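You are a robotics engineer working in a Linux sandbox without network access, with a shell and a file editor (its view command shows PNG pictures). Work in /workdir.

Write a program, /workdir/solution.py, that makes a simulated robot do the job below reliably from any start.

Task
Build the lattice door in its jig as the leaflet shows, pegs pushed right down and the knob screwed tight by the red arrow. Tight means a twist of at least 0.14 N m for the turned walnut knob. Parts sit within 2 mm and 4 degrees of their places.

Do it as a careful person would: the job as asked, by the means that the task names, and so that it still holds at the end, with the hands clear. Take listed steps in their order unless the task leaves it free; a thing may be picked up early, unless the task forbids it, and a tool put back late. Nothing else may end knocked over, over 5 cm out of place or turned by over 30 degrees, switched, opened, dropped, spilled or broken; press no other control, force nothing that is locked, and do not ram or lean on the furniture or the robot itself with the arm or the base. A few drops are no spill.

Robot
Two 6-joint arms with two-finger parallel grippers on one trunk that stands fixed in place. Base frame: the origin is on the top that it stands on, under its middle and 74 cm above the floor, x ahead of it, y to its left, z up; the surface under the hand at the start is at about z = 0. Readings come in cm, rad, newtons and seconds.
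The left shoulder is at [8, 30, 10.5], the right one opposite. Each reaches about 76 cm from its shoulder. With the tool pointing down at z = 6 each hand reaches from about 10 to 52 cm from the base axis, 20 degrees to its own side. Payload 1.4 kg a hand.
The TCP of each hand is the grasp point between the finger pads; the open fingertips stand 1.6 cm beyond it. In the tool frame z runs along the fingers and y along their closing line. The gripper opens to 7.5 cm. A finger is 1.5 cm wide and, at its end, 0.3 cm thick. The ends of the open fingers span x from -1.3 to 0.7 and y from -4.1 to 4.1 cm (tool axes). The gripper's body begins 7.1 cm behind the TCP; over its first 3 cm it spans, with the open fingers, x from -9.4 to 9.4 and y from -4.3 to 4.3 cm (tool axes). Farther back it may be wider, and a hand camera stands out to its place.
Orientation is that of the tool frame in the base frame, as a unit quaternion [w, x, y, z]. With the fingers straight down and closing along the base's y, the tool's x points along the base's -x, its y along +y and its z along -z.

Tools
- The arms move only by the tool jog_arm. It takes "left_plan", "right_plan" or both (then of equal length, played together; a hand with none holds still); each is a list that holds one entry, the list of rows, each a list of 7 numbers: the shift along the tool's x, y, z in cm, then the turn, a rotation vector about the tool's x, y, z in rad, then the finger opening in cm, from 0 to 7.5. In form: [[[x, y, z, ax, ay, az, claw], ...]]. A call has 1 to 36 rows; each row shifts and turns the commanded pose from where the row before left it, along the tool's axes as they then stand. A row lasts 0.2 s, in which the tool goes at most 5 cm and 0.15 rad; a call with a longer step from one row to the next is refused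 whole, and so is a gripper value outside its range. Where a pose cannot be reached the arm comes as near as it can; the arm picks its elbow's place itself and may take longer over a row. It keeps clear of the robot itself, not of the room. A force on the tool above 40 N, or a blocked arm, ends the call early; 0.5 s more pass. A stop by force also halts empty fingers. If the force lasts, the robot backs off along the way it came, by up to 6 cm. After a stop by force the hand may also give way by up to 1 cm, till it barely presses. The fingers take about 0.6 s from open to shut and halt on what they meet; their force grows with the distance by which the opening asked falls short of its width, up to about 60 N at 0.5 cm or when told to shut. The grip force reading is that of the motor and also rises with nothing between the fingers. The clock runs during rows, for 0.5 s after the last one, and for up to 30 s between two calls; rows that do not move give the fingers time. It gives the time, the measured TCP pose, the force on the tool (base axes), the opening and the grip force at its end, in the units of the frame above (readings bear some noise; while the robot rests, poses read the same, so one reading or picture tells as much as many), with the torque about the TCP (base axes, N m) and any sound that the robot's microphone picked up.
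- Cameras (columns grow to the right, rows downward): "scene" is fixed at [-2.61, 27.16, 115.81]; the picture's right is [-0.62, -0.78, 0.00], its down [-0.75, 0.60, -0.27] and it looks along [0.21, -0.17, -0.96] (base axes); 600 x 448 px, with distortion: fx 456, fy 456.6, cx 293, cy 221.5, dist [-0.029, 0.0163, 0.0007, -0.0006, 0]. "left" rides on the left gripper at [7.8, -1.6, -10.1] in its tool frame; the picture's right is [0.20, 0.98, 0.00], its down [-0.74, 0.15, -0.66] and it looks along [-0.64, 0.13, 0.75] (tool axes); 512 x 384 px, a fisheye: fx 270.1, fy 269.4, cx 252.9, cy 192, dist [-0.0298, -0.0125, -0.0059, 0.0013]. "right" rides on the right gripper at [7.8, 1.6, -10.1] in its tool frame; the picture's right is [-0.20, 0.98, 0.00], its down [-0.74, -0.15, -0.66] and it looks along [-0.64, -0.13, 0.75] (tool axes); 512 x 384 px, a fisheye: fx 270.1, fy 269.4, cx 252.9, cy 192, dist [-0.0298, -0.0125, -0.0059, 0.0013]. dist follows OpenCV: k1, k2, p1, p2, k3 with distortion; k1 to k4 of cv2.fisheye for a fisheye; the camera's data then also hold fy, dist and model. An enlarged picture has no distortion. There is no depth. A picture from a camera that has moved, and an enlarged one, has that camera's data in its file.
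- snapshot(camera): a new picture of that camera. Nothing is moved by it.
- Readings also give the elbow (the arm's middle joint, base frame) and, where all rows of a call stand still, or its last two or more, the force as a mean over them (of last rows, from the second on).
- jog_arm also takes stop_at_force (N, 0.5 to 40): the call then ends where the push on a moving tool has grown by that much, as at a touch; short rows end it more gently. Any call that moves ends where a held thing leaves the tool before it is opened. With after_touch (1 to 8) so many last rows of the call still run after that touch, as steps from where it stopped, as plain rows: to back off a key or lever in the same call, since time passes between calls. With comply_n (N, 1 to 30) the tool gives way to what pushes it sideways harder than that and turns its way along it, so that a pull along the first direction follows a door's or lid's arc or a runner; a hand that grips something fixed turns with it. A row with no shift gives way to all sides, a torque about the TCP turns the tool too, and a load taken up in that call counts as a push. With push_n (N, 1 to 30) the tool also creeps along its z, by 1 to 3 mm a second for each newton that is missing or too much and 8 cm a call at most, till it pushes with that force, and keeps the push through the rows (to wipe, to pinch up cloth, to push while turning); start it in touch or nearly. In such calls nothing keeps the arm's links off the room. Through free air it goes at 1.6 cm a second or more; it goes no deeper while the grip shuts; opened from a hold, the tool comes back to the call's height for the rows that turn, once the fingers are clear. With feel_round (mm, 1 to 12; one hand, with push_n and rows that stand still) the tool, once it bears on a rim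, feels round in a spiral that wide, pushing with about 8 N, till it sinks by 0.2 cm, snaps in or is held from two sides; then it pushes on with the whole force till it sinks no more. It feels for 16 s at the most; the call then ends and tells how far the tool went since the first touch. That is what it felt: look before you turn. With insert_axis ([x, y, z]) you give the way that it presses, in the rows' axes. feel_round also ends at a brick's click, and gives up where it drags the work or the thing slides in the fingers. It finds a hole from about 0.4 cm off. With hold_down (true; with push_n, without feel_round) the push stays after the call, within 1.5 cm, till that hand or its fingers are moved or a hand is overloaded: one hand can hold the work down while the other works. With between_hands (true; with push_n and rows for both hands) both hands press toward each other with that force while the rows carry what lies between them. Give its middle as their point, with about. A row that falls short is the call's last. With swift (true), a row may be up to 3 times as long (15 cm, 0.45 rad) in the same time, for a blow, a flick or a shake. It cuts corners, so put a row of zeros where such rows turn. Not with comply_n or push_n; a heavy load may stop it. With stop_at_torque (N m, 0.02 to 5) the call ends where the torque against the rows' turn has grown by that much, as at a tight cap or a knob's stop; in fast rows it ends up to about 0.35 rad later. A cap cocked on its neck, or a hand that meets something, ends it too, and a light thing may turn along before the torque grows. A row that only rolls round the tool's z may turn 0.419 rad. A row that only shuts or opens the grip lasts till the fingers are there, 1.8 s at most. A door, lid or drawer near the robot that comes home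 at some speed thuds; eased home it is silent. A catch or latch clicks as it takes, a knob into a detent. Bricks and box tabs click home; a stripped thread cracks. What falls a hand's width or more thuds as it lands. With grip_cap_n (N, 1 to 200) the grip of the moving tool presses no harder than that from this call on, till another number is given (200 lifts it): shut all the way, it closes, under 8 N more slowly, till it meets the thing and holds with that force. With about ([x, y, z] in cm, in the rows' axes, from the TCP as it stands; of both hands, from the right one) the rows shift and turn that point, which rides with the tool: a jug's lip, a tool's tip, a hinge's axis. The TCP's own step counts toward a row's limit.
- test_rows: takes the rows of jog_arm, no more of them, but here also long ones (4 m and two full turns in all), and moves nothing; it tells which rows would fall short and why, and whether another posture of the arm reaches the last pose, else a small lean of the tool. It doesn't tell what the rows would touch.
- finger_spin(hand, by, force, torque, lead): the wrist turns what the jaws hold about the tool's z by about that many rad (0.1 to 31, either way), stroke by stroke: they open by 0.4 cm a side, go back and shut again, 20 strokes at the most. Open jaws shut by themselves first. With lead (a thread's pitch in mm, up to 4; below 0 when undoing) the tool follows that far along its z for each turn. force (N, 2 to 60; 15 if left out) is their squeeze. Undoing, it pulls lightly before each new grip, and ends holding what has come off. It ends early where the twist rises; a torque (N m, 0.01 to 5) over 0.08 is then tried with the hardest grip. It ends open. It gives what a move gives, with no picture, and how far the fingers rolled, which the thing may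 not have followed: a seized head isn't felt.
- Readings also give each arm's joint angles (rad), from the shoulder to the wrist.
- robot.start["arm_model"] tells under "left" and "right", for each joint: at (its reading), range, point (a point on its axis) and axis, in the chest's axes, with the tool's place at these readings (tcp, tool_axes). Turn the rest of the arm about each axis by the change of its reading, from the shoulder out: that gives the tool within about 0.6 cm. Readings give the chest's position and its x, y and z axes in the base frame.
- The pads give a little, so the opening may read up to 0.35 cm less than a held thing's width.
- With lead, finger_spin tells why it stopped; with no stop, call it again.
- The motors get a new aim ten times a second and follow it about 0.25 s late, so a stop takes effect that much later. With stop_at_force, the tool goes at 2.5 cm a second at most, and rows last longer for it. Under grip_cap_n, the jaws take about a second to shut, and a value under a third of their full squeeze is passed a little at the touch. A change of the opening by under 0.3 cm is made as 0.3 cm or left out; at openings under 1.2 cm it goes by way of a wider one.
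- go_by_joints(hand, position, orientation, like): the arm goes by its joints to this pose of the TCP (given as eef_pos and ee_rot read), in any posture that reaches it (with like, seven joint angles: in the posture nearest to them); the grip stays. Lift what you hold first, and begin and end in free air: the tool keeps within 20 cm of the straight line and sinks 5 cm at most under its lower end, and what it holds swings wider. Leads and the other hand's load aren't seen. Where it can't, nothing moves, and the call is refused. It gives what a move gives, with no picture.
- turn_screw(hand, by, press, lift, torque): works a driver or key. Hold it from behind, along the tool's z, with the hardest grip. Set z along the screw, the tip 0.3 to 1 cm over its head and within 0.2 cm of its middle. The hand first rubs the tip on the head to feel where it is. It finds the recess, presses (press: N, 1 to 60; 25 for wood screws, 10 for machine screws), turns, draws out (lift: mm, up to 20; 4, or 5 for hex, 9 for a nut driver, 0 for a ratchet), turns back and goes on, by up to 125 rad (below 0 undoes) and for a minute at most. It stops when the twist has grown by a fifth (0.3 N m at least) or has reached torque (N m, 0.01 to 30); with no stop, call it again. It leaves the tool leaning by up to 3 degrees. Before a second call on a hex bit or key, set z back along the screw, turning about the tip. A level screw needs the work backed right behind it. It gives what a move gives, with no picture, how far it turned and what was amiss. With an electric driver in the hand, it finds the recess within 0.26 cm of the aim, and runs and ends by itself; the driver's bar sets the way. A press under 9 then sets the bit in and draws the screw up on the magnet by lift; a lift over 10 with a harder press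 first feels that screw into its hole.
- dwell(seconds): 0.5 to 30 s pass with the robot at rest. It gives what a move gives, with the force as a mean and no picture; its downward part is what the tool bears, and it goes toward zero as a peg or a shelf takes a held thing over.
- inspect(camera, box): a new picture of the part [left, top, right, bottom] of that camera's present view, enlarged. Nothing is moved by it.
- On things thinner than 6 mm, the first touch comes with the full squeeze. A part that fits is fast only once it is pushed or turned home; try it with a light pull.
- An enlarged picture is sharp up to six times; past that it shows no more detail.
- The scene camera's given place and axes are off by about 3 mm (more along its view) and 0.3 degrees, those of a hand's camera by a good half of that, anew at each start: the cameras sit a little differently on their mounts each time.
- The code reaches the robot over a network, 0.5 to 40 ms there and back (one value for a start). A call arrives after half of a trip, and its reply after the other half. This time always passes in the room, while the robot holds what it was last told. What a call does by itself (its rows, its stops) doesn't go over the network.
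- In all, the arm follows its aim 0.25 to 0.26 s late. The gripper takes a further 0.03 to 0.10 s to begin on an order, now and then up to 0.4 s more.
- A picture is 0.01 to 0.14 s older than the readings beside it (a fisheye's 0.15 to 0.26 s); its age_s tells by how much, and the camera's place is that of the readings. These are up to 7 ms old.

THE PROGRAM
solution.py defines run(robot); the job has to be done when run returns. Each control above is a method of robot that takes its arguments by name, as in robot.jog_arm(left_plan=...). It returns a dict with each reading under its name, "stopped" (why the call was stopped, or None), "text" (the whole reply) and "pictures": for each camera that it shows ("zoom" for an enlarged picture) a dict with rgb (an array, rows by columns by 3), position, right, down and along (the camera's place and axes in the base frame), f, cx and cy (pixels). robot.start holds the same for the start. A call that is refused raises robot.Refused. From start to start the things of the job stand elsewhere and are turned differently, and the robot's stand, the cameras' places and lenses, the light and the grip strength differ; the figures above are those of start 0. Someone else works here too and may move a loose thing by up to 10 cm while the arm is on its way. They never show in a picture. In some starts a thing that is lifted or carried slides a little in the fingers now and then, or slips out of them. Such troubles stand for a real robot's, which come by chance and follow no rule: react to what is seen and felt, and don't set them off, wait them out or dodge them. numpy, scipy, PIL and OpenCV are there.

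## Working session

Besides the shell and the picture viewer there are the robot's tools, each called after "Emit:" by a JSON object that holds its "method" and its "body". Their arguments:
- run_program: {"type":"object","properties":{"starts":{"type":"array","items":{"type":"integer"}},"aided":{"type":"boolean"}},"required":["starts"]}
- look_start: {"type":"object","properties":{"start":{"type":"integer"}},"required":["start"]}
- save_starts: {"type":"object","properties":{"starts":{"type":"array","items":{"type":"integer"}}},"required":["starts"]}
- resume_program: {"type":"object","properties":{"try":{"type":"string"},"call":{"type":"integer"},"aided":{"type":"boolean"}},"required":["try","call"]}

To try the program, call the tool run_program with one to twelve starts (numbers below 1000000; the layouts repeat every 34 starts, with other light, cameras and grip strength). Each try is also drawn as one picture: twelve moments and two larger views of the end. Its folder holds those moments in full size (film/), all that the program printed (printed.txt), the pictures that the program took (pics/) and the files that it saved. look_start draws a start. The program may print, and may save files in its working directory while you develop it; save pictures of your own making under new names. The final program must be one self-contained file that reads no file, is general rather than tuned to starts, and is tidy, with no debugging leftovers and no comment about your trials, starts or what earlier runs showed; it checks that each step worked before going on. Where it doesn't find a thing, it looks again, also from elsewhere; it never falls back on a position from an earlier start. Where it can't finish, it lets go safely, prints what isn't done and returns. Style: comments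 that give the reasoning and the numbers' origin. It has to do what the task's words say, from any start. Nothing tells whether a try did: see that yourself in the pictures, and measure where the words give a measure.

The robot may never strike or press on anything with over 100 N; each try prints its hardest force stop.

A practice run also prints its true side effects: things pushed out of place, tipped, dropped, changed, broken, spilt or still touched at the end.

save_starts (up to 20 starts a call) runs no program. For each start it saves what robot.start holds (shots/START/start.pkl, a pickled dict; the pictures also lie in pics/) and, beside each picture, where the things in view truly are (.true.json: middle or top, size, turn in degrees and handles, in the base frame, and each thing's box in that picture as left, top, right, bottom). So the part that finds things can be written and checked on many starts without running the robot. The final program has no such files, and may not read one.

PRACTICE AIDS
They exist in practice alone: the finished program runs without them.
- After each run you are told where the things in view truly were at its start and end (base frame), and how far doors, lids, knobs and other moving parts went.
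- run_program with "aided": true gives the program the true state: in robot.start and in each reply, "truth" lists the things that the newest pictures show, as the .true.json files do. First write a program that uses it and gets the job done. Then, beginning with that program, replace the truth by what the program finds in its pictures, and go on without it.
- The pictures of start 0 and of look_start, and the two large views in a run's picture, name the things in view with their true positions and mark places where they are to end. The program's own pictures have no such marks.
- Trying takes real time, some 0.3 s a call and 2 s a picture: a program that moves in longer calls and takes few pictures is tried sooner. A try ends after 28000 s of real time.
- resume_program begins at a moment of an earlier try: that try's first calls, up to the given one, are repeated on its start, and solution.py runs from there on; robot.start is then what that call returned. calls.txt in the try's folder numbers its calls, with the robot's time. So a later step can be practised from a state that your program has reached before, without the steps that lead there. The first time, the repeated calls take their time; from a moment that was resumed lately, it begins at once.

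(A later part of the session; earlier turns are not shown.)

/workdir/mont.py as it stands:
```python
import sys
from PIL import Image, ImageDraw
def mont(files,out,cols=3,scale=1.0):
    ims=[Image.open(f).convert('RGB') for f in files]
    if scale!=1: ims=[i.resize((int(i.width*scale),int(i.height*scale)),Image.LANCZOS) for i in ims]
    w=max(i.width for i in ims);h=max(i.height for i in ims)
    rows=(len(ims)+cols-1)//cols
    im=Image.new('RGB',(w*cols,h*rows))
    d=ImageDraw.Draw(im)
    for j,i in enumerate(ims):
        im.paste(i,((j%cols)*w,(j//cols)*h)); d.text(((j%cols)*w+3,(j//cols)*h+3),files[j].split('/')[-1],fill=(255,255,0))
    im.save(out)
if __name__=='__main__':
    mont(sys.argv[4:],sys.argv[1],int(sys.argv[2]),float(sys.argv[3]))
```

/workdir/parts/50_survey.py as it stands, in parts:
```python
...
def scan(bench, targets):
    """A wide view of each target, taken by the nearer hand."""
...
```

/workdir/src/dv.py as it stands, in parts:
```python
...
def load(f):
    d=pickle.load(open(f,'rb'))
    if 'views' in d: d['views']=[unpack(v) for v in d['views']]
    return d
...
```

```bash
cd /workdir && awk '$1>=995 && $1<=1600' runs/038_start22/log.txt | grep -vE "^ *[0-9]+ +(\[|seen|above|refit|align|side|hold|round|watched|attempt|review|tamp|width)" | cut -c1-210 | head -130
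```

```text
1014 CARRY peg right cost 2.6 -x [11.894  2.995  0.4  ] [7.611 2.358 1.4  ]  spare 2.0  
1016   sight 0.26 58 [-0.101 -0.269 -0.573  0.865  0.014 -0.009] arm [-0.003  0.024 -0.301] ends True
1018 TROUBLE the peg is not where it was
1023   bearings left 1 0.49 442 [-0.008 -0.218 -0.095]
1027   bearings left 1 0.47 539 [ 0.006 -0.33  -0.098]
1032 id [12.058  2.274  0.6  ] 2 [('peg', '-x', 424, (203, 246, 0.3, 0.2)), ('peg', '-x', 417, (244, 204, 0.3, 0.2))] []
1045 CARRY peg right cost 2.9 -x [12.09   2.333  0.4  ] [7.611 2.358 1.4  ]  spare 2.0  
1048 TROUBLE the peg is not where it was
1053   bearings left 1 0.49 463 [-0.024 -0.188 -0.121]
1056   bearings left 1 0.47 543 [ 0.027 -0.282 -0.093]
1062 id [12.036  2.27   0.6  ] 2 [('peg', '-x', 404, (192, 229, 0.2, 0.2)), ('peg', '-x', 403, (228, 192, 0.2, 0.2))] []
1065 CARRY peg right cost 3.3 -x [12.084  2.321  0.4  ] [7.611 2.358 1.4  ]  spare 2.0  
1068   sight 0.27 58 [-0.097  0.175 -0.066  0.199  0.051  0.012] arm [ 0.01  -0.019 -0.292] ends True
1069 TROUBLE the peg is not where it was
1074   bearings left 1 0.50 475 [-0.024 -0.168 -0.034]
1077   bearings left 1 0.47 526 [ 0.012 -0.232 -0.1  ]
1083 id [12.02   2.158  0.6  ] 2 [('peg', '-x', 445, (214, 248, 0.2, 0.2)), ('peg', '-x', 442, (249, 214, 0.3, 0.2))] []
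1087 CARRY peg right cost 3.7 -x [12.113  2.28   0.4  ] [7.611 2.358 1.4  ]  spare 2.0  
1090 TROUBLE the peg is not where it was
1094   bearings left 1 0.50 458 [-0.038 -0.117 -0.106]
1097   bearings left 1 0.46 536 [-0.022 -0.216 -0.088]
1104 id [12.07   2.298  0.6  ] 2 [('peg', '-x', 446, (216, 242, 0.2, 0.2)), ('peg', '-x', 440, (242, 218, 0.3, 0.2))] []
1106 CARRY peg right cost 4.1 -x [12.095  2.291  0.4  ] [7.611 2.358 1.4  ]  spare 2.0  
1109 TROUBLE the peg is not where it was
1114   bearings left 1 0.49 455 [-0.022 -0.117 -0.09 ]
1118   bearings left 1 0.46 533 [ 0.001 -0.218 -0.073]
1124 id [12.049  2.232  0.6  ] 2 [('peg', '-x', 446, (217, 241, 0.2, 0.2)), ('peg', '-x', 444, (241, 219, 0.2, 0.2))] []
1126 CARRY peg right cost 4.5 -x [12.107  2.263  0.4  ] [7.611 2.358 1.4  ]  spare 2.0  
1130 TROUBLE the peg is not where it was
1135   bearings left 1 0.50 459 [-0.06  -0.135 -0.088]
1138   bearings left 1 0.46 541 [ 0.019 -0.187 -0.078]
1144 id [12.073  2.276  0.6  ] 2 [('peg', '-x', 447, (246, 212, 0.2, 0.2)), ('peg', '-x', 447, (211, 244, 0.2, 0.2))] []
1146 CARRY peg right cost 4.6 -x [12.106  2.246  0.4  ] [7.611 2.358 1.4  ]  spare 2.0  
1150   sight 0.26 58 [-0.083  0.25  -0.327  0.108  0.02   0.002] arm [ 0.018 -0.004 -0.241] ends True
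1151   sight 0.31 58 [ 0.041  0.204 -0.07   3.988 -0.046  0.005] arm [0.176 0.006 0.148] ends True
1152   miss [0.008 0.539 0.487] [ 0.041 -0.269 -0.521 -0.015 -0.001 -0.004]
1152 TROUBLE the fingers met something beside the peg
1156   bearings left 1 0.49 466 [-0.034 -0.103 -0.084]
1160   bearings left 1 0.47 543 [-0.001 -0.172 -0.072]
1166 id [12.055  2.271  0.6  ] 2 [('peg', '-x', 443, (246, 210, 0.2, 0.2)), ('peg', '-x', 443, (210, 241, 0.2, 0.2))] []
1168 CARRY peg right cost 4.7 -x [12.117  2.248  0.4  ] [7.611 2.358 1.4  ]  spare 2.0  
1171   sight 0.37 58 [-0.06   0.205  0.53   0.264  0.033  0.002] arm [-0.001 -0.048 -0.282] ends True
1173   sight 0.39 58 [-0.029  0.047 -0.083 -0.18  -0.243  0.003] arm [ 0.049  0.025 -0.073] ends True
1175   grasp miss [-0.107  0.05  -0.036 -0.042  0.028 -0.017] sag [-0.018 -0.179 -0.589] 0.3
1183   set down [-0.067  0.073  0.369  0.332  0.297 -0.069]
1197 CARRY peg left cost 0.3 +z [7.544 2.431 1.4  ] None  spare 2.0  
1201   sight 0.56 58 [ 0.158 -0.756  0.07  -0.059  0.273 -0.787] arm [-0.011  0.044 -0.116] ends True
1202   sight 0.51 58 [ 0.036  0.023  0.031 -0.174  0.01  -0.324] arm [-0.039 -0.009 -0.025] ends True
1204   grasp miss [-0.056  0.008  0.013 -0.118  0.021 -0.115] sag [ 0.274 -0.009 -0.196] 0.0
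1250 CARRY peg right cost 6.0 -x [ 40.176 -19.227   1.3  ] [ 38.429 -26.259   0.4  ]  spare 2.0  
1255   sight 0.63 45 [ 0.134 -0.15   0.049 -0.033  0.014 -0.028] arm [-0.011  0.009  0.158] ends True
1256   sight 0.53 43 [ 0.047 -0.     0.089  0.132 -0.02  -0.004] arm [ 0.012 -0.018  0.052] ends True
1258   grasp miss [-0.044 -0.061 -0.116  0.226  0.066 -0.217] sag [-0.112  0.065 -0.545] 0.3
1267   set down [ 0.159  0.006 -0.075 -0.101 -0.142  0.162]
1268 CARRY peg right cost 2.6 -x [ 38.357 -26.282   0.4  ] [7.611 2.358 1.4  ]  spare 2.0  
1270   sight 0.41 58 [ 0.088  0.037 -0.144 -0.168  0.371  0.012] arm [ 0.024 -0.     0.375] ends True
1272   sight 0.41 58 [ 0.004 -0.024  0.018 -0.011  0.028 -0.005] arm [-0.017  0.016  0.009] ends True
1273   grasp miss [ 0.006 -0.003 -0.058  0.078 -0.068  0.017] sag [-0.021  0.193 -0.168] 0.3
1281   set down [-0.102  0.038  0.448  0.07   0.321 -0.217]
1287 CARRY peg left cost 0.0 +z [7.509 2.396 1.4  ] None  spare 2.0  
1290 TROUBLE the peg is not where it was
1298   bearings left 1 0.49 348 [-0.112 -0.312 -0.205]
1299   RRT left 4 1 1
1306 id [7.502 1.697 0.6  ] 2 [('peg', '+z', 267, (191, 114, 0.4, 0.1)), ('peg', '+z', 153, (2, 174, 0.5, 0.1))] []
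1315 CARRY peg left cost 1.3 +z [7.588 1.623 1.4  ] None  spare 2.0  
1315   RRT left 6 1 2
1317   sight 0.53 58 [-0.058 -0.054  0.055  0.272 -0.241  0.593] arm [-0.006  0.001 -0.088] ends True
1319   sight 0.50 58 [ 0.025 -0.01   0.028 -0.028 -0.002  0.346] arm [ 0.003 -0.012 -0.028] ends True
1321   grasp miss [-0.076  0.001  0.091 -0.026  0.256  0.181] sag [ 0.179  0.129 -0.112] 0.0
1325   SYNC left False [ 0.591 -0.377 -0.238 -0.105  0.013  0.08 ]
1364 CHECKPOINT 1948 long bar
1368 CARRY long bar left cost 0.3 +z [32.014 -0.947  1.5  ] None  spare 2.0  
1372   sight 0.52 491 [ 0.079  0.347  0.009 -0.16  -0.055 -0.283] arm [-0.005 -0.018 -0.057] ends (np.True_, array([0.51, 0.76]), array([53, 16]))
1375   sight 0.50 526 [ 0.025  0.042  0.002 -0.199  0.001  0.127] arm [-0.023 -0.035 -0.003] ends (np.True_, array([0.46, 0.73]), array([62, 18]))
1380   grasp miss [-0.103  0.048 -0.099  0.104 -0.125 -0.135] sag [ 0.025  0.001 -0.116] 0.0
1434 CARRY long bar right cost 4.6 +y [40.505  5.194  0.25 ] [32.215 47.031  0.6  ] RELAY spare 1.0  
1439   sight 0.74 382 [ 0.027 -0.074 -0.025  0.307  0.619 -0.028] arm [0.007 0.007 0.397] ends (np.True_, array([0.72, 0.  ]), array([13,  0]))
1442   sight 0.73 455 [ 0.021 -0.016  0.015 -0.461 -0.1    0.142] arm [ 0.017 -0.009  0.075] ends (np.True_, array([0.89, 0.  ]), array([18,  0]))
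1443   miss [0.006 0.023 0.866] [ 0.016  0.029 -0.635 -0.004  0.009  0.003]
1443 TROUBLE the fingers met something beside the long bar
1448   bearings left 2 0.44 721 [-0.033 -0.259 -0.087]
1454   bearings left 1 0.72 258 [-0.014  0.093  0.004]
1456 id [40.49  4.83  0.6 ] 2 [('long ', '-y', 1688, (883, 836, 0.2, 0.1)), ('long ', '-y', 1608, (765, 874, 0.2, 0.1)), ('long ', '+y', 1463, (735, 763, 0.2, 0.2)), ('long ', '+y', 1360, (762, 658, 0.3, 0.2))]
1460 CARRY long bar left cost 5.5 -y [40.562  5.224  0.25 ] [16.772 14.236  0.6  ] RELAY spare 1.0  
1463   sight 0.90 378 [ 0.018  0.001 -0.131  0.061  0.076 -0.037] arm [-0.001  0.007  0.001] ends (np.True_, array([0.94, 0.9 ]), array([85, 20]))
1466   sight 0.88 396 [-0.006  0.006  0.02  -0.017 -0.015 -0.015] arm [ 0.005 -0.017  0.021] ends (np.True_, array([0.89, 0.91]), array([101,  14]))
1467   miss [0.118 0.026 0.986] [-0.166 -0.101 -0.645  0.011  0.011 -0.002]
1467 TROUBLE the fingers met something beside the long bar
1471   bearings left 2 0.43 675 [-0.201 -0.298 -0.163]
1477   bearings left 1 0.72 256 [-0.014  0.119 -0.007]
1480 id [40.356  4.851  0.6  ] 2 [('long ', '-y', 1674, (822, 881, 0.2, 0.1)), ('long ', '-y', 1671, (880, 820, 0.2, 0.1)), ('long ', '+y', 1405, (668, 769, 0.2, 0.2)), ('long ', '+y', 1383, (773, 646, 0.2, 0.1
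1482 CARRY long bar left cost 6.7 -y [40.534  5.227  0.25 ] [16.772 14.236  0.6  ] RELAY spare 1.0  
1485   sight 0.89 378 [ 0.054  0.009 -0.053  0.002 -0.009 -0.055] arm [-0.002  0.002  0.072] ends (np.True_, array([0.57, 0.89]), array([85, 20]))
1487   sight 0.86 389 [-0.025  0.    -0.002 -0.136  0.011 -0.063] arm [0.02  0.002 0.002] ends (np.True_, array([0.58, 0.89]), array([105,  14]))
1488   miss [0.122 0.062 1.019] [-0.265 -0.136 -0.645  0.007  0.012 -0.005]
1488 TROUBLE the fingers met something beside the long bar
1493   bearings left 2 0.42 708 [-0.057 -0.286 -0.173]
1499   bearings left 1 0.72 252 [-0.022  0.112  0.017]
1501 id [40.525  4.824  0.6  ] 2 [('long ', '-y', 1673, (890, 820, 0.2, 0.1)), ('long ', '-y', 1605, (758, 884, 0.2, 0.1)), ('long ', '+y', 1490, (771, 758, 0.2, 0.1)), ('long ', '+y', 1392, (674, 754, 0.2, 0.1
1503 CARRY long bar left cost 7.7 -y [40.528  5.211  0.25 ] [16.772 14.236  0.6  ] RELAY spare 1.0  
1508   sight 0.90 385 [ 0.011  0.002 -0.077  0.008 -0.015  0.019] arm [-0.     0.004  0.021] ends (np.True_, array([0.94, 0.9 ]), array([83, 20]))
1511   sight 0.86 429 [ 0.022  0.001  0.013  0.042 -0.033 -0.056] arm [-0.017 -0.011  0.003] ends (np.True_, array([0.91, 0.91]), array([103,  16]))
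1512   miss [-0.057  0.042  0.956] [-0.016 -0.087 -0.624  0.008  0.007 -0.006]
1512 TROUBLE the fingers met something beside the long bar
1516   bearings left 2 0.43 671 [-0.175 -0.238 -0.164]
1523   bearings left 1 0.71 254 [-0.013  0.102 -0.001]
1525 id [40.422  4.823  0.6  ] 2 [('long ', '-y', 1616, (766, 884, 0.2, 0.1)), ('long ', '-y', 1593, (872, 755, 0.2, 0.1)), ('long ', '+y', 1388, (670, 763, 0.2, 0.2)), ('long ', '+y', 1379, (769, 663, 0.2, 0.2
1528 CARRY long bar left cost 9.4 -y [40.527  5.189  0.25 ] [16.772 14.236  0.6  ] RELAY spare 1.0  
1532   sight 0.91 375 [ 0.033  0.007 -0.069  0.044  0.006  0.013] arm [-0.001  0.003  0.056] ends (np.True_, array([0.94, 0.89]), array([83, 20]))
1535   sight 0.84 439 [-0.013  0.01   0.009  0.03   0.006 -0.049] arm [ 0.012 -0.007  0.037] ends (np.True_, array([0.88, 0.9 ]), array([103,  14]))
1536   miss [0.011 0.065 1.044] [-0.088 -0.084 -0.655  0.01   0.01  -0.002]
1536 TROUBLE the fingers met something beside the long bar
1540   bearings left 2 0.42 690 [-0.168 -0.233 -0.167]
1546   bearings left 1 0.72 257 [-0.021  0.094  0.014]
1548 id [40.421  4.832  0.6  ] 2 [('long ', '-y', 1678, (900, 851, 0.2, 0.2)), ('long ', '-y', 1654, (831, 895, 0.2, 0.2)), ('long ', '+y', 1428, (779, 729, 0.3, 0.3)), ('long ', '+y', 1346, (665, 749, 0.3, 0.3
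1552 CARRY long bar right cost 10.6 -y [40.597  5.22   0.25 ] [32.215 47.031  0.6  ] RELAY spare 2.0  
1557   sight 0.75 334 [-0.202  0.066 -0.126  0.198 -0.154  0.372] arm [0.015 0.01  0.442] ends (np.True_, array([0.  , 0.82]), array([  0, 128]))
1561   sight 0.74 422 [-0.006  0.02   0.021  0.356 -0.018 -0.013] arm [ 0.007 -0.017  0.086] ends (np.True_, array([0.  , 0.81]), array([  0, 123]))
1563   grasp miss [ 0.     0.079 -0.003 -0.27   0.08   0.204] sag [ 0.424 -0.109 -0.277] 0.3
1575   sight 0.58 369 [ 0.136  0.216  0.079 -1.085  0.339  0.092] arm [ 0.007  0.007 -0.081] ends (np.True_, array([0.85, 0.85]), array([16, 56]))
1578   sight 0.52 533 [ 0.015  0.01   0.018  3.157  0.118 -0.012] arm [ 0.013 -0.005 -0.007] ends (np.True_, array([0.78, 0.86]), array([18, 64]))
1581   grasp miss [-0.029  0.009  0.024 -0.125  0.175 -0.065] sag [-0.036 -0.211  0.056] 0.0
1595   set down [-0.043  0.07  -0.041 -0.015  0.004 -0.144]
1596 CARRY long bar left cost 0.9 +z [32.172 47.101  0.6  ] None  spare 2.0  
1600   sight 0.78 515 [ 0.001  0.021 -0.009  0.084  0.031 -0.056] arm [ 0.    -0.001  0.074] ends (np.True_, array([0.78, 0.87]), array([31, 35]))
```

```bash
cd /workdir && ls runs/038_start22 | grep -E "^d0" | sed 's/.jpg//' | tr '\n' ' ' | cut -c1-6000; python3 -c "
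import pickle;d=pickle.load(open('runs/038_start22/scan.pkl','rb'));print(d['jig'][:3,3],d['tray'][:3,3])"
```

```text
d0001_id d0002_id d0003_id d0004_id d0005_id d0006_id d0007_id d0008_id d0009_id d0010_id d0011_id d0012_id d0013_id d0014_id d0015_id d0016_id d0017_id d0018_id d0019_sight d0020_sight d0021_hold d0022_hold d0023_hold d0024_hold d0025_hold d0026_hold d0027_hold d0028_hold d0029_hold d0030_hold d0031_hold d0032_hold d0033_review d0034_sight d0035_sight d0036_hold d0037_hold d0038_hold d0039_hold d0040_hold d0041_hold d0042_hold d0043_hold d0044_hold d0045_hold d0046_hold d0047_hold d0048_review d0049_sight d0050_sight d0051_hold d0052_hold d0053_hold d0054_hold d0055_hold d0056_hold d0057_hold d0058_hold d0059_hold d0060_hold d0061_hold d0062_hold d0063_review d0064_sight d0065_sight d0066_hold d0067_hold d0068_hold d0069_hold d0070_sight d0071_sight d0072_hold d0073_hold d0074_hold d0075_hold d0076_hold d0077_hold d0078_hold d0079_hold d0080_hold d0081_hold d0082_hold d0083_hold d0084_review d0085_sight d0086_sight d0087_hold d0088_hold d0089_hold d0090_hold d0091_review d0092_sight d0093_sight d0094_hold d0095_hold d0096_sight d0097_sight d0098_hold d0099_hold d0100_hold d0101_hold d0102_hold d0103_hold d0104_hold d0105_hold d0106_review d0107_sight d0108_sight d0109_hold d0110_hold d0111_sight d0112_sight d0113_id d0114_sight d0115_id d0116_sight d0117_sight d0118_id d0119_sight d0120_id d0121_sight d0122_id d0123_sight d0124_id d0125_sight d0126_sight d0127_id d0128_sight d0129_sight d0130_hold d0131_hold d0132_sight d0133_sight d0134_hold d0135_hold d0136_hold d0137_hold d0138_hold d0139_hold d0140_hold d0141_hold d0142_review d0143_sight d0144_sight d0145_hold d0146_hold d0147_sight d0148_sight d0149_hold d0150_hold d0151_sight d0152_id d0153_sight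 d0154_sight d0155_hold d0156_hold d0157_hold d0158_hold d0159_hold d0160_hold d0161_hold d0162_hold d0163_review d0164_sight d0165_sight d0166_hold d0167_hold d0168_hold d0169_hold d0170_hold d0171_hold d0172_hold d0173_hold d0174_hold d0175_hold d0176_hold d0177_hold d0178_review d0179_sight d0180_sight d0181_id d0182_sight d0183_sight d0184_id d0185_sight d0186_sight d0187_id d0188_sight d0189_sight d0190_id d0191_sight d0192_sight d0193_id d0194_sight d0195_sight d0196_hold d0197_hold d0198_hold d0199_hold d0200_sight d0201_sight d0202_hold d0203_hold d0204_hold d0205_hold d0206_sight d0207_sight d0208_hold d0209_hold d0210_hold d0211_hold d0212_hold d0213_hold d0214_hold d0215_hold d0216_hold d0217_hold d0218_hold d0219_hold d0220_review d0221_sight d0222_sight d0223_hold d0224_hold d0225_hold d0226_hold d0227_hold d0228_hold d0229_hold d0230_hold d0231_hold d0232_hold d0233_hold d0234_hold d0235_review d0236_sight d0237_sight d0238_hold d0239_hold d0240_hold d0241_hold d0242_sight d0243_sight d0244_hold d0245_hold d0246_hold d0247_hold d0248_hold d0249_hold d0250_hold d0251_hold d0252_hold d0253_hold d0254_hold d0255_hold d0256_review d0257_sight d0258_sight d0259_hold d0260_hold d0261_hold d0262_hold d0263_sight d0264_sight d0265_hold d0266_hold d0267_hold d0268_hold d0269_hold d0270_hold d0271_hold d0272_hold d0273_hold d0274_hold d0275_hold d0276_hold d0277_review d0278_sight d0279_id d0280_sight d0281_sight d0282_hold d0283_hold d0284_sight d0285_sight d0286_hold d0287_hold d0288_hold d0289_hold d0290_hold d0291_hold d0292_hold d0293_hold d0294_review d0295_sight d0296_sight d0297_hold d0298_hold d0299_sight d0300_sight d0301_hold d0302_hold d0303_hold d0304_hold d0305_hold d0306_hold d0307_hold d0308_hold d0309_review d0310_sight d0311_id d0312_sight d0313_sight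 d0314_hold d0315_hold d0316_sight d0317_sight d0318_hold d0319_hold d0320_hold d0321_hold d0322_hold d0323_hold d0324_hold d0325_hold d0326_review d0327_review d0328_sight d0329_sight d0330_hold d0331_hold d0332_sight d0333_sight d0334_hold d0335_hold d0336_sight d0337_sight d0338_hold d0339_hold d0340_hold d0341_hold d0342_hold d0343_hold d0344_hold d0345_hold d0346_review d0347_sight d0348_sight d0349_id d0350_sight d0351_sight d0352_hold d0353_hold d0354_sight d0355_sight d0356_hold d0357_hold d0358_hold d0359_hold d0360_hold d0361_hold d0362_hold d0363_hold d0364_hold d0365_hold d0366_knob d0367_knob 
[32.87807467 22.01981797 -0.        ] [31.91622793 -9.82857488  0.        ]
```

```bash
cd /workdir && r=runs/038_start22; python3 mont.py tmp/m.png 4 0.75 $r/d0111_sight.jpg $r/d0112_sight.jpg $r/d0113_id.jpg $r/d0114_sight.jpg $r/d0116_sight.jpg $r/d0117_sight.jpg $r/d0125_sight.jpg $r/d0126_sight.jpg $r/d0180_sight.jpg $r/d0181_id.jpg $r/d0183_sight.jpg $r/d0186_sight.jpg
```

```text
(no output)
```

View /workdir/tmp/m.png

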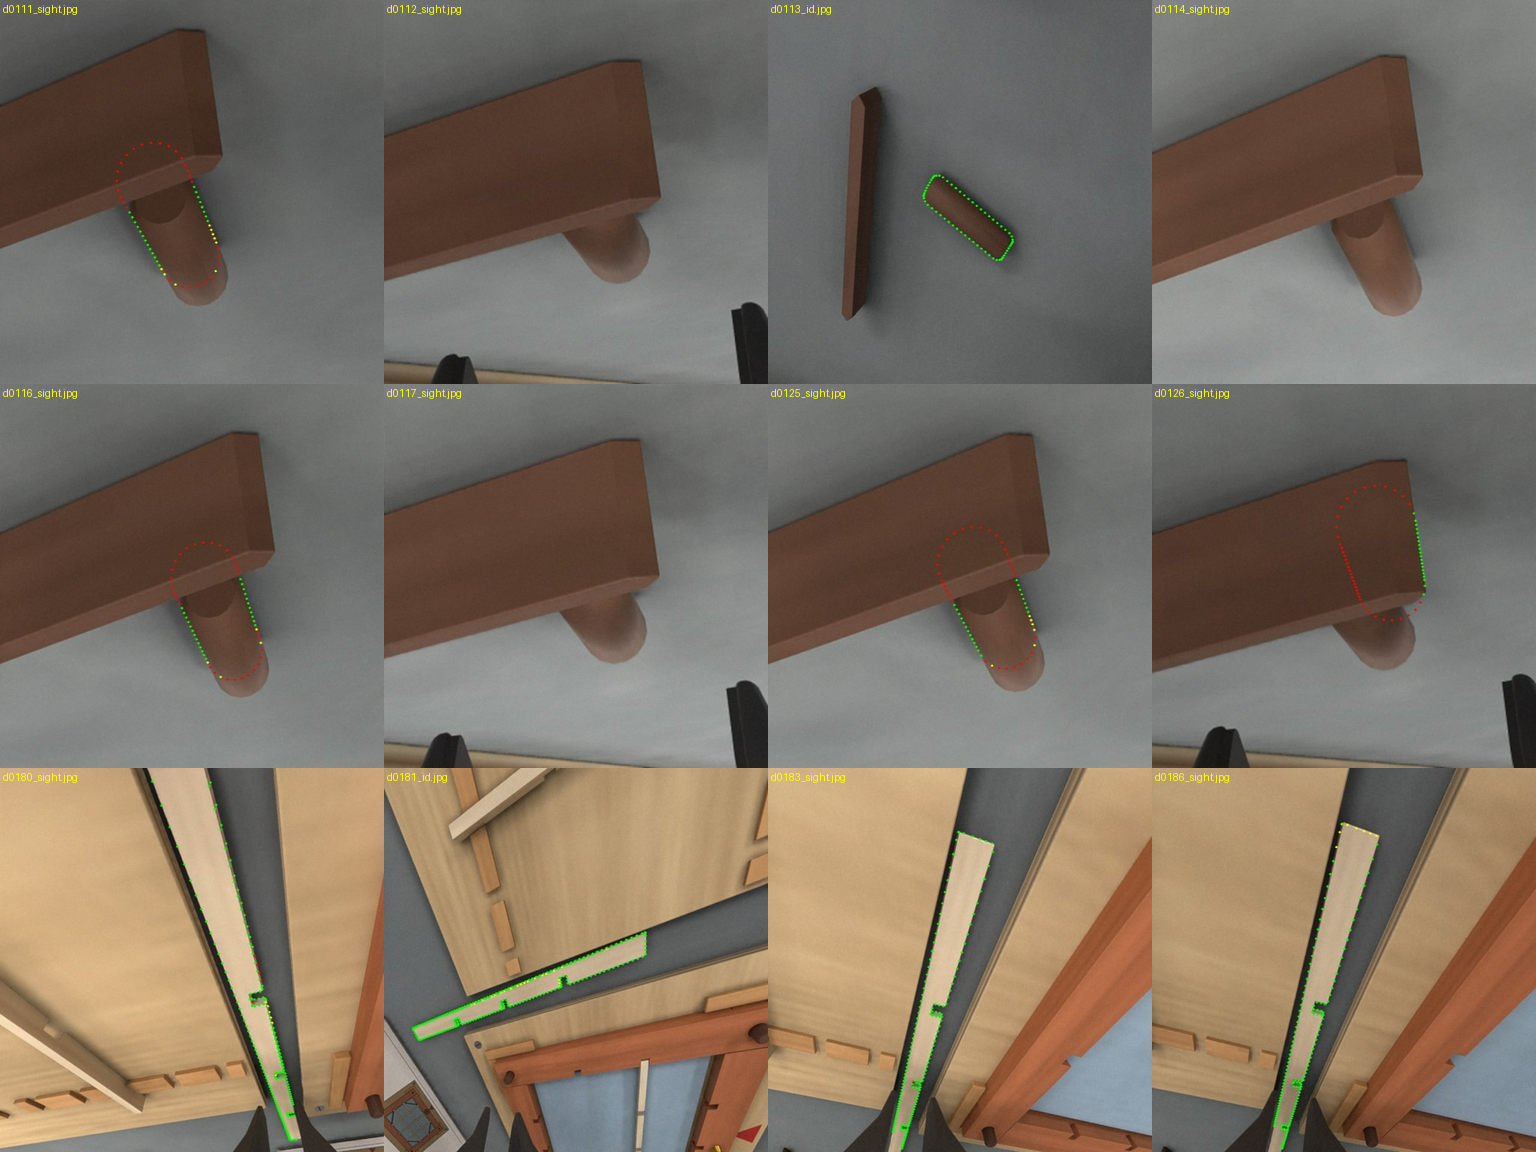

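```bash
cd /workdir && for s in 14 15 22 30 1 4 6 7 10 11 12 16; do echo $s $(grep -m1 " tray " runs/038_start$s/log.txt); done; awk '$1>=1885 && $1<=2270' runs/038_start7/log.txt | grep -vE "^ *[0-9]+ +(\[|seen|above|refit|align|side|hold|round|watched|attempt|review|tamp|width|bearings)" | cut -c1-190 | head -70
```

```text
14 95 tray [0.49, 0.23] [ -0.484 -31.523 0.151 0.152 0.018 0.059]
15 102 tray [0.44, 0.23] [ -0.468 -31.511 0.174 0.048 0.164 0.102]
22 102 tray [0.54, 0.32] [ -0.533 -31.859 0.177 0.055 0.189 0.409]
30 102 tray [0.49, 0.24] [ -0.478 -31.499 0.13 0.146 0.099 0.088]
1 95 tray [0.54, 0.29] [ -0.696 -31.816 -0.418 -0.5 0.488 0.14 ]
4 97 tray [0.5, 0.21] [ 0.34 -30.563 0.136 0.071 0.107 -0.106]
6 90 tray [0.54, 0.24] [ -0.746 -31.634 -0.085 -0.362 0.279 0.304]
7 91 tray [0.46, 0.2] [ 1.018 -30.746 -0.187 -0.158 0.454 0.75 ]
10 96 tray [0.57, 0.35] [ -0.602 -31.751 -0.137 -0.281 0.282 0.025]
11 91 tray [0.49, 0.24] [ -0.564 -31.74 -0.093 -0.144 0.029 0.125]
12 98 tray [0.45, 0.23] [ -0.769 -31.672 -0.11 -0.551 0.223 0.2 ]
16 102 tray [0.46, 0.22] [ -0.93 -31.826 0.054 -0.715 0.784 0.138]
1900 CARRY brace right cost 1.4 +z [ 22.284 -32.346   1.043] None  spare 2.0  
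1903   sight 0.74 90 [ 0.216 -0.104 -0.144 -5.243 -0.083 -1.045] arm [-0.012 -0.001  0.026] ends (np.True_, array([0.66, 0.92]), array([66, 58]))
1904   SHORT right [-0.227 -0.687  2.537  0.931 -0.174 -0.648] : row 3 (row 3: the arm would meet the robot's body; short by 0.6 cm and 0.017 rad)
1904   sight 0.62 90 [-0.001  0.034  0.009  0.361 -0.135  0.091] arm [ 0.012 -0.026 -0.001] ends (np.True_, array([0.66, 0.87]), array([72, 62]))
1905   SHORT right [-0.227 -0.687  2.537  0.931 -0.174 -0.648] : row 1 (row 1: the arm would meet the robot's body; short by 0.5 cm and 0.0 rad)
1905   SHORT right [-0.227 -0.687  2.537  0.931 -0.174 -0.648] : row 1 (row 1: the arm would meet the robot's body; short by 0.5 cm and 0.0 rad)
1905   miss [-0.175  0.222  3.329] [0. 0. 0. 0. 0. 0.]
1905 TROUBLE the fingers met something beside the brace
1907   SYNC right True [ 0.186 -0.049  0.21  -0.17  -0.122 -0.274]
1919 id [ 22.796 -32.544   0.703] 2 [('brace', '+z', 767, (473, 421, 0.5, 0.1)), ('brace', '+z', 620, (410, 470, 0.7, 0.4)), ('brace', '+z', 576, (438, 415, 0.8, 0.3)), ('brace', '+y', 131, 
1925 CARRY brace right cost 2.1 +z [ 19.439 -38.457   0.6  ] [19.507  1.668  0.6  ]  spare 2.0  
1927   sight 0.49 79 [ 0.07   0.168 -0.037  0.209 -0.151  0.308] arm [ 0.011 -0.001  0.114] ends (np.True_, array([0.73, 0.61]), array([58, 48]))
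1928   sight 0.47 105 [-0.008  0.011  0.002 -0.012  0.02  -0.013] arm [ 0.004  0.011 -0.005] ends (np.True_, array([0.69, 0.44]), array([62, 53]))
1930   grasp miss [-0.105  0.012  0.02   0.1   -0.12  -0.033] sag [-0.154  0.242  0.029] 0.0
1940   set down [ 0.043  0.005  0.21  -0.063 -0.174  0.031]
1985 CARRY brace left cost 0.5 +z [19.502  1.711  0.6  ] None  spare 2.0  
1990   sight 0.35 120 [-0.547 -0.092  0.03   0.064  0.105 -0.653] arm [-0.006  0.03  -0.115] ends (np.True_, array([0.69, 0.49]), array([66, 66]))
1991   sight 0.38 120 [ 0.007  0.006  0.026 -0.068  0.041  0.311] arm [ 0.003  0.    -0.051] ends (np.True_, array([0.57, 0.39]), array([66, 68]))
1992   grasp miss [ 0.01  -0.01  -0.028  0.062 -0.021  0.051] sag [-0.118 -0.071 -0.101] 0.0
2045 CARRY brace right cost 2.4 +z [ 22.37  -32.403   1.043] [19.507  1.668  0.6  ]  spare 2.0  
2049   sight 0.74 75 [ 0.223 -0.069 -0.19  -5.069 -0.607  0.537] arm [-0.013 -0.003  0.04 ] ends (np.True_, array([0.48, 0.94]), array([38, 48]))
2050   sight 0.72 71 [ 0.085 -0.051 -0.123 -5.721 -0.704 -0.037] arm [-0.087 -0.     0.023] ends (np.True_, array([0.66, 0.95]), array([47, 26]))
2051   SHORT right [ 0.09  -0.272  2.431  0.905  0.152 -0.34 ] : row 3 (row 3: the arm would meet the robot's body; short by 0.4 cm and 0.035 rad)
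2051   SHORT right [ 0.09  -0.272  2.431  0.905  0.152 -0.34 ] : row 1 (row 1: the arm would meet the robot's body; short by 0.4 cm and 0.017 rad)
2051   miss [-0.185 -0.025  1.24 ] [-0.001  0.013  0.006 -0.     0.     0.   ]
2051 TROUBLE the fingers met something beside the brace
2053   SYNC right True [-0.09   0.175  0.061  0.446  0.497 -0.377]
2064 id [ 22.705 -32.591   0.692] 2 [('brace', '+z', 749, (466, 433, 0.5, 0.1)), ('brace', '+z', 604, (420, 462, 0.7, 0.4)), ('brace', '+z', 583, (436, 432, 0.8, 0.3)), ('brace', '+y', 139, 
2106 CARRY brace right cost 2.9 +z [ 22.337 -32.398   1.043] [19.507  1.668  0.6  ]  spare 2.0  
2109   sight 0.74 74 [ 0.213 -0.047 -0.151 -4.683 -0.784  0.547] arm [-0.012 -0.003  0.03 ] ends (np.True_, array([0.37, 0.93]), array([35, 47]))
2111   sight 0.72 70 [ 0.087 -0.073 -0.108 -6.683 -0.921 -0.095] arm [-0.094  0.014  0.018] ends (np.True_, array([0.67, 0.94]), array([44, 26]))
2112   SHORT right [ 0.096 -0.275  2.428  0.911  0.152 -0.329] : row 1 (row 1: the arm would meet the robot's body; short by 0.5 cm and 0.0 rad)
2112   miss [-0.157  0.103  1.308] [ 0.033 -0.002 -0.174 -0.005 -0.005 -0.003]
2112 TROUBLE the fingers met something beside the brace
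2114   SYNC right True [ 0.014 -0.018  0.049  0.179 -0.127 -0.681]
2125 id [ 22.673 -32.59    0.692] 2 [('brace', '+z', 752, (465, 434, 0.5, 0.1)), ('brace', '+z', 605, (424, 467, 0.7, 0.4)), ('brace', '+z', 588, (437, 432, 0.8, 0.3)), ('brace', '+y', 131, 
2136 CARRY brace right cost 3.1 +z [ 22.327 -32.402   1.043] [19.507  1.668  0.6  ]  spare 2.0  
2139   sight 0.76 74 [ 0.245 -0.025 -0.172 -4.421 -0.643  0.564] arm [-0.013 -0.005  0.036] ends (np.True_, array([0.46, 0.94]), array([36, 47]))
2140   sight 0.72 70 [ 0.054 -0.077 -0.097 -5.826 -1.019 -0.109] arm [-0.073  0.031  0.018] ends (np.True_, array([0.67, 0.95]), array([43, 26]))
2141   SHORT right [ 0.095 -0.268  2.431  0.902  0.152 -0.334] : row 1 (row 1: the arm would meet the robot's body; short by 0.4 cm and 0.0 rad)
2141   miss [-0.075  0.093  1.132] [-0.012  0.019 -0.148 -0.005 -0.005 -0.003]
2141 TROUBLE the fingers met something beside the brace
2143   SYNC right True [ 0.014 -0.026  0.214  0.321 -0.044 -0.473]
2152 id [ 22.742 -32.547   0.714] 2 [('brace', '+z', 730, (452, 413, 0.5, 0.1)), ('brace', '+z', 569, (401, 443, 0.8, 0.4)), ('brace', '+z', 547, (422, 415, 0.8, 0.3)), ('brace', '+y', 105, 
2161 CARRY brace right cost 3.6 +z [ 22.336 -32.426   1.043] [19.507  1.668  0.6  ]  spare 2.0  
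2165   sight 0.73 74 [ 0.183  0.008 -0.197 -4.438 -1.026  0.736] arm [-0.009 -0.006  0.044] ends (np.True_, array([0.4 , 0.92]), array([35, 46]))
2166   sight 0.73 70 [ 0.107 -0.083 -0.122 -6.268 -1.05  -0.178] arm [-0.114  0.013  0.021] ends (np.True_, array([0.66, 0.95]), array([43, 26]))
2166   SHORT right [ 0.089 -0.282  2.432  0.905  0.142 -0.346] : row 3 (row 3: the arm would meet the robot's body; short by 0.3 cm and 0.035 rad)
2167   SHORT right [ 0.089 -0.283  2.432  0.905  0.142 -0.346] : row 1 (row 1: the arm would meet the robot's body; short by 0.4 cm and 0.017 rad)
2167   miss [-0.121  0.095  1.333] [ 0.003 -0.    -0.003 -0.001 -0.001  0.   ]
2167 TROUBLE the fingers met something beside the brace
2169   SYNC right True [ 0.052 -0.072  0.295  0.261  0.305 -0.013]
2179 id [ 22.667 -32.579   0.692] 2 [('brace', '+z', 769, (469, 425, 0.5, 0.1)), ('brace', '+z', 625, (443, 425, 0.7, 0.4)), ('brace', '+z', 614, (415, 469, 0.7, 0.4)), ('brace', '+y', 125, 
2185 CARRY brace right cost 4.1 +z [ 22.313 -32.409   1.043] [19.507  1.668  0.6  ]  spare 2.0  
2188   sight 0.74 74 [ 0.189 -0.057 -0.169 -4.812 -1.08   0.76 ] arm [-0.011 -0.002  0.035] ends (np.True_, array([0.43, 0.94]), array([36, 47]))
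2190   sight 0.73 71 [ 0.118 -0.065 -0.134 -6.285 -0.503 -0.371] arm [-0.114 -0.006  0.023] ends (np.True_, array([0.66, 0.95]), array([47, 26]))
2190   SHORT right [ 0.091 -0.282  2.429  0.912  0.145 -0.338] : row 3 (row 3: the arm would meet the robot's body; short by 0.3 cm and 0.035 rad)
2191   SHORT right [ 0.091 -0.282  2.429  0.912  0.145 -0.338] : row 1 (row 1: the arm would meet the robot's body; short by 0.5 cm and 0.017 rad)
2191   miss [-0.23   0.104  1.412] [ 0.005 -0.003 -0.012 -0.001  0.    -0.   ]
2191 TROUBLE the fingers met something beside the brace
2193   SYNC right True [ 0.039 -0.001  0.127  0.326  0.501 -0.606]
2202 id [ 22.637 -32.563   0.675] 2 [('brace', '+z', 723, (462, 431, 0.6, 0.1)), ('brace', '+z', 563, (442, 432, 0.8, 0.3)), ('brace', '+z', 530, (425, 331, 0.7, 0.4)), ('brace', '+y', 114, 
2222 CARRY brace right cost 4.3 +z [ 22.308 -32.462   1.043] [19.507  1.668  0.6  ]  spare 2.0  
2225   sight 0.77 74 [ 0.283 -0.02  -0.225 -5.599 -1.003  0.394] arm [-0.015 -0.007  0.048] ends (np.True_, array([0.62, 0.95]), array([36, 47]))
2226   sight 0.72 71 [ 0.056 -0.066 -0.052 -6.032 -0.675 -0.031] arm [-0.065  0.026  0.004] ends (np.True_, array([0.67, 0.93]), array([47, 26]))
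2227   SHORT right [ 0.096 -0.278  2.424  0.921  0.15  -0.334] : row 3 (row 3: the arm would meet the robot's body; short by 0.3 cm and 0.035 rad)
2227   SHORT right [ 0.096 -0.278  2.424  0.921  0.15  -0.334] : row 1 (row 1: the arm would meet the robot's body; short by 0.5 cm and 0.035 rad)
2227   miss [-0.25   0.119  1.48 ] [ 0.004  0.004 -0.012 -0.001 -0.     0.   ]
2227 TROUBLE the fingers met something beside the brace
2229   SYNC right True [ 0.248 -0.237  0.155  0.103 -0.125 -0.337]
```

```bash
cd /workdir && awk '$1>=790 && $1<=1480' runs/038_start11/log.txt | grep -vE "^ *[0-9]+ +(refit|round|width|bearings|side|align)" | cut -c1-150 | awk '/CARRY rail/{n++} n>=1' | head -150
```

```text
1137 CARRY rail left cost 0.1 +z [20.175 61.413  0.8  ] None  spare 2.0  
1141   sight 0.83 410 [ 0.118  0.004 -0.002  0.158  0.162 -0.015] arm [-0.008 -0.001 -0.002] ends (np.True_, array([0.88, 0.74]), array([196,  39]))
1143   sight 0.81 417 [ 0.024 -0.011 -0.005  0.069  0.057 -0.097] arm [-0.023  0.01   0.016] ends (np.True_, array([0.86, 0.76]), array([226,  43]))
1145   grasp miss [ 0.031 -0.099  0.166  0.029  0.061 -0.032] sag [-0.021  0.211  0.175] 0.0
1148   hold 0.74 169 [ 0.071 -0.006 -0.084  0.025 -0.056  0.078] sd [0.004 0.005 0.015 0.261 0.153 0.05 ]
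1154   watched True
1154   attempt 0 [1 1 1] [0. 0. 0. 0. 0. 0.]
1159   hold 0.67 219 [-0.007  0.001  0.03  -0.177  0.032  0.156] sd [0.008 0.011 0.008 0.154 0.078 0.127]
1159   hold 0.65 392 [-0.007  0.004 -0.002  0.248  0.043 -0.082] sd [0.003 0.004 0.005 0.139 0.043 0.042]
1163   hold 0.70 170 [-0.011 -0.001 -0.012  0.027  0.087 -0.056] sd [0.004 0.005 0.013 0.252 0.116 0.047]
1163    above [-2.7 -2.2 11.3] far [-2.3 22. ] roll 0.1
1164          [-4.3 -1.4  0.3] far [-1.9 13.4] roll 0.1
1165          [ 1.5 -1.2  0.3] far [-1.8 11.2] roll -0.2
1167          [ 2.4 -0.4  0.1] far [-0.9  0.9] roll -0.2
1168          [2.2 1.2 0.3] far [ 1.6 -0.1] roll 0.1
1170          [ 1.8 -0.5  0.1] far [0.  0.1] roll -0.2
1174   hold 0.65 197 [-0.019  0.002  0.044 -0.126 -0.137  0.028] sd [0.009 0.012 0.01  0.169 0.105 0.147]
1174   hold 0.65 367 [ 0.02   0.003 -0.006  0.026  0.04  -0.06 ] sd [0.003 0.004 0.006 0.156 0.057 0.042]
1174    seen  [ 0.7 -0.7  0.2] far [0.1 0. ] roll -0.2
1175          [ 0.8 -0.6  0.6] far [0.  0.6] roll -0.2
1184   review 0.62 531 1 [[0.8, -0.2, -0.2], [0.8, -1.1, -0.1]]
1186 CARRY rail left cost 0.1 +z [36.35  53.732  0.8  ] None  spare 2.0  
1190   sight 0.76 433 [-0.122 -0.007 -0.007 -0.068 -0.07   0.077] arm [-0.007 -0.     0.057] ends (np.True_, array([0.65, 0.62]), array([ 39, 193]))
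1193   sight 0.75 448 [ 0.005 -0.005  0.004  0.096  0.029 -0.132] arm [ 0.004 -0.004 -0.013] ends (np.True_, array([0.7 , 0.86]), array([ 43, 226]))
1194   grasp miss [ 0.01  -0.031  0.042  0.122 -0.001 -0.118] sag [-0.175  0.129 -0.114] 0.0
1197   hold 0.72 177 [ 0.026 -0.014 -0.096 -0.442 -0.097  0.137] sd [0.005 0.005 0.024 0.271 0.21  0.047]
1201   watched True
1201   attempt 0 [1 1 1] [0. 0. 0. 0. 0. 0.]
1206   hold 0.70 251 [-0.012 -0.003  0.035 -0.061  0.303 -0.024] sd [0.005 0.011 0.008 0.149 0.083 0.121]
1206   hold 0.63 428 [ 0.003  0.019  0.012  0.171 -0.021  0.019] sd [0.003 0.005 0.005 0.162 0.041 0.043]
1210   hold 0.57 178 [-0.001 -0.001 -0.012 -0.341  0.002  0.004] sd [0.004 0.005 0.015 0.312 0.125 0.048]
1210    above [-2.6 -2.  10.9] far [-2.7 21.9] roll -0.2
1211          [-4.  -1.6  3.8] far [-2.  17.1] roll -0.1
1213          [ 1.2 -1.3  4.5] far [-1.8 16.4] roll -0.2
1214          [ 1.3 -2.2  5.5] far [-2.4  6.2] roll 0.0
1215          [ 1.  -0.4  5.2] far [-0.7  6.3] roll 0.4
1216          [ 0.1 -1.3  4.8] far [-1.6  6.2] roll -0.2
1220   hold 0.70 246 [-0.009 -0.005  0.012  0.053  0.497 -0.017] sd [0.005 0.011 0.009 0.148 0.088 0.121]
1220   hold 0.64 426 [ 0.01   0.012  0.006  0.09   0.016 -0.025] sd [0.003 0.004 0.005 0.15  0.044 0.043]
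1220    seen  [ 0.7 -1.5  6. ] far [-2.8  6. ] roll -0.1
1223          [-0.6 -0.5  1.3] far [-1.1  1.4] roll 0.3
1227   hold 0.65 230 [-0.022 -0.009  0.001 -0.117 -0.001  0.048] sd [0.006 0.011 0.009 0.149 0.096 0.13 ]
1228   hold 0.59 406 [ 0.021  0.007  0.001 -0.015  0.03  -0.063] sd [0.003 0.005 0.006 0.159 0.047 0.044]
1228    seen  [-0.4 -0.2  0.5] far [-0.6  0.2] roll 0.3
1229          [ 0.3 -0.2  0.2] far [-0.4  0.4] roll 0.0
1240   review 0.67 488 1 [[-0.0, 0.0, 0.3], [-0.0, -0.1, 0.3]]
1240 CHECKPOINT 1320 peg
1241 CARRY peg right cost 0.9 +z [ 27.02  -26.283   1.4  ] None  spare 2.0  
1244   sight 0.52 58 [0.082 0.022 0.007 0.127 0.155 4.599] arm [-0.001 -0.004 -0.019] ends True
1245   sight 0.51 58 [ 0.005 -0.021 -0.005  0.076  0.104 -1.394] arm [-0.017 -0.001 -0.004] ends True
1247   grasp miss [ 0.106  0.003  0.125 -0.009  0.336 -0.056] sag [ 0.34  -0.135  0.033] 0.0
1249   hold 0.45 17 [ 0.027  0.013  0.028  0.024 -0.012 -0.006] sd [0.058 0.017 0.076 0.38  0.48  0.687]
1252   watched False
1252   attempt 0 [1 1 1] [0. 0. 0. 0. 0. 0.]
1255   hold 0.72 17 [-0.043 -0.012 -0.006 -0.278 -0.025 -0.005] sd [0.018 0.013 0.026 0.35  0.152 0.687]
1259   hold 0.70 18 [-0.002  0.002 -0.002  0.038  0.01  -0.002] sd [0.018 0.012 0.025 0.31  0.147 0.687]
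1259    above [-0.3 -4.  19.7] far [-4.  19.7] roll -17.4
1260          [ 0.8 -0.9 13.2] far [-0.9 13.2] roll -16.9
1262          [ 0.5  3.5 13.5] far [ 3.5 13.5] roll -16.7
1263          [ 1.5  4.  12.4] far [ 4.  12.4] roll 0.2
1264          [2.3 1.1 8.4] far [1.1 8.4] roll 0.2
1268          [0.9 0.6 1.5] far [0.6 1.5] roll 0.3
1270   hold 0.00 0 [-0. -0. -0.  0.  0.  0.] sd False
1270    seen  [0.9 0.6 0.5] far [0.6 0.5] roll 0.6
1272          [ 1.3 -0.7  0.7] far [-0.7  0.7] roll -0.5
1276   tamp [-0.809  1.006  0.191]
1285   review 0.50 42 1 [[-1.2, -1.8, -0.3], [-1.2, -1.8, -0.1]]
1290 CARRY peg right cost 1.5 +z [ 34.84  -32.262   1.4  ] [17.422 -0.107  1.4  ]  spare 2.0  
1292   sight 0.54 58 [ 0.09  -0.018 -0.024 -0.028  0.292  7.407] arm [-0.005 -0.001  0.01 ] ends True
1294   sight 0.52 58 [ 0.029  0.017 -0.004  0.091  0.115 -0.994] arm [-0.011 -0.03  -0.008] ends True
1295   grasp miss [-0.033 -0.004 -0.027 -0.032 -0.251 -0.018] sag [ 0.221 -0.002 -0.171] 0.0
1297   hold 0.45 20 [ 0.014 -0.001  0.017 -0.191 -0.039  0.023] sd [0.055 0.016 0.074 0.33  0.441 0.687]
1300   hold 0.45 20 [-0.015  0.021  0.027 -0.302 -0.007  0.038] sd [0.076 0.021 0.104 0.374 0.57  1.029]
1302   set down [-0.156 -0.018  0.108 -0.145  0.254 -0.078]
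1311 CARRY peg left cost 0.0 +z [17.266 -0.124  1.4  ] None  spare 2.0  
1314   sight 0.51 58 [ 0.068 -0.262  0.034 -0.124  0.094  6.648] arm [-0.003  0.016 -0.036] ends True
1315   sight 0.50 58 [-0.075  0.     0.037  0.023  0.034 -0.112] arm [ 0.059  0.013 -0.041] ends True
1316   grasp miss [ 0.024  0.016  0.033 -0.112 -0.05   0.173] sag [-0.195  0.063  0.074] 0.0
1319   hold 0.44 14 [-0.008 -0.015  0.001  0.215  0.164  0.01 ] sd [0.058 0.015 0.078 0.345 0.511 0.687]
1324   watched True
1324   attempt 0 [1 1 1] [0. 0. 0. 0. 0. 0.]
1328   hold 0.69 11 [ 0.069  0.001 -0.158 -0.01   0.069 -0.001] sd [0.074 0.012 0.029 0.206 2.249 0.206]
1329   hold 0.62 24 [ 0.001  0.01   0.053 -0.587 -0.059  0.   ] sd [0.008 0.012 0.013 0.378 0.163 0.687]
1332   hold 0.62 14 [ 0.002  0.01   0.013  0.217 -0.08   0.006] sd [0.017 0.011 0.025 0.344 0.151 0.687]
1333    above [-1.1 -2.7 18.9] far [-2.7 18.9] roll -17.3
1334          [ 1.  -2.4 14.5] far [-2.4 14.5] roll -17.1
1335          [ 0.2  1.2 12.9] far [ 1.2 12.9] roll -16.6
1340          [-0.3  2.3 11.3] far [ 2.3 11.3] roll -0.2
1341          [ 0.9 -0.6  7.3] far [-0.6  7.3] roll -0.3
1344          [-0.2  0.2  1.8] far [0.2 1.8] roll -0.1
1347   hold 0.00 0 [-0.  0.  0.  0. -0. -0.] sd False
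1347   hold 0.00 0 [-0.  0.  0.  0. -0. -0.] sd False
1347    seen  [-0.5 -0.   1.8] far [-0.   1.8] roll 0.0
1349          [-0.2 -0.4  1.9] far [-0.4  1.9] roll -0.1
1353   tamp [0.658 0.173 0.569]
1364   review 0.63 53 1 [[-0.3, 0.2, 0.4], [-0.3, 0.2, 0.3]]
1365 CARRY peg right cost 1.5 +z [ 38.066 -21.356   2.32 ] [17.422 -0.107  1.4  ]  spare 2.0  
1369   sight 0.72 39 [ 0.089  0.017 -0.047  0.038  0.092 11.763] arm [ 0.004 -0.004  0.032] ends True
1370   sight 0.76 36 [-0.005 -0.014 -0.024  0.025 -0.    -1.088] arm [-0.001 -0.001  0.026] ends True
1371   grasp miss [ 0.06   0.044  0.042 -0.008  0.218  0.029] sag [ 0.275  0.045 -0.021] 0.0
1373   hold 0.78 20 [ 0.024  0.003  0.014 -0.257  0.482 -0.003] sd [0.053 0.014 0.07  0.284 0.408 0.686]
1376   hold 0.53 20 [ 0.018  0.005 -0.001 -0.067  0.323 -0.   ] sd [0.079 0.02  0.106 0.346 0.596 1.031]
1378   set down [-0.122  0.025  0.126  0.07   0.234  0.046]
1381 CARRY peg left cost 0.0 +z [17.299 -0.082  1.4  ] None  spare 2.0  
1385   sight 0.53 58 [ 0.173 -0.299  0.04  -0.113  0.025  8.077] arm [-0.008  0.019 -0.046] ends True
1386   sight 0.51 58 [-0.067  0.034  0.035  0.007  0.079  0.268] arm [ 0.052 -0.018 -0.031] ends True
1387   grasp miss [ 0.005 -0.024  0.03   0.178 -0.102  0.151] sag [-0.158 -0.037  0.072] 0.0
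1390   hold 0.46 17 [-0.081 -0.023 -0.041  0.434  0.689 -0.002] sd [0.058 0.016 0.076 0.33  0.486 0.688]
1395   watched True
1395   attempt 0 [1 1 1] [0. 0. 0. 0. 0. 0.]
1399   hold 0.54 27 [ 0.097  0.002 -0.22  -0.009 -1.022 -0.001] sd [0.033 0.012 0.014 0.206 0.999 0.206]
1399   hold 0.36 44 [ 0.016  0.025  0.057 -0.232 -0.033 -0.009] sd [0.008 0.012 0.012 0.348 0.146 0.687]
1404   hold 0.60 16 [ 0.006  0.002 -0.004  0.042  0.039 -0.008] sd [0.017 0.012 0.025 0.335 0.147 0.687]
1404    above [-0.5 -4.7 20.8] far [-4.7 20.8] roll -17.7
1406          [-0.7 -4.3 19.5] far [-4.3 19.5] roll -18.2
1407          [-1.3 -0.2 17.1] far [-0.2 17.1] roll -17.6
1410          [ 0.7  3.1 17. ] far [ 3.1 17. ] roll -0.6
1411          [-0.2  1.7 17. ] far [ 1.7 17. ] roll -0.5
1415          [11.4 -9.5  8.5] far [-9.5  8.5] roll -1.9
1418          [11.  -9.3  7. ] far [-9.3  7. ] roll -2.4
1422          [11.  -8.6  6.6] far [-8.6  6.6] roll -2.4
1425          [11.5 -8.1  6.9] far [-8.1  6.9] roll -2.0
1429          [12.6 -5.9  6.5] far [-5.9  6.5] roll -1.4
1432          [12.6 -5.8  6.6] far [-5.8  6.6] roll -1.6
1435          [13.3 -4.7  7.1] far [-4.7  7.1] roll -1.5
1438          [15.3 -1.1  7.1] far [-1.1  7.1] roll -0.7
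1440          [14.9 -1.5  7.3] far [-1.5  7.3] roll -1.4
1443   tamp [-0.835  1.23  -5.687]
1453   review 0.09 36 1 [[-0.2, 0.2, -1.8], [-0.2, 0.2, -1.8]]
1461   review 0.09 59 1 [[-0.0, -0.2, 1.5], [-0.0, -0.2, 1.6]]
1469   review 0.07 62 1 [[0.3, 0.1, 2.1], [0.3, 0.0, 2.1]]
1469 TROUBLE the peg is not home
```

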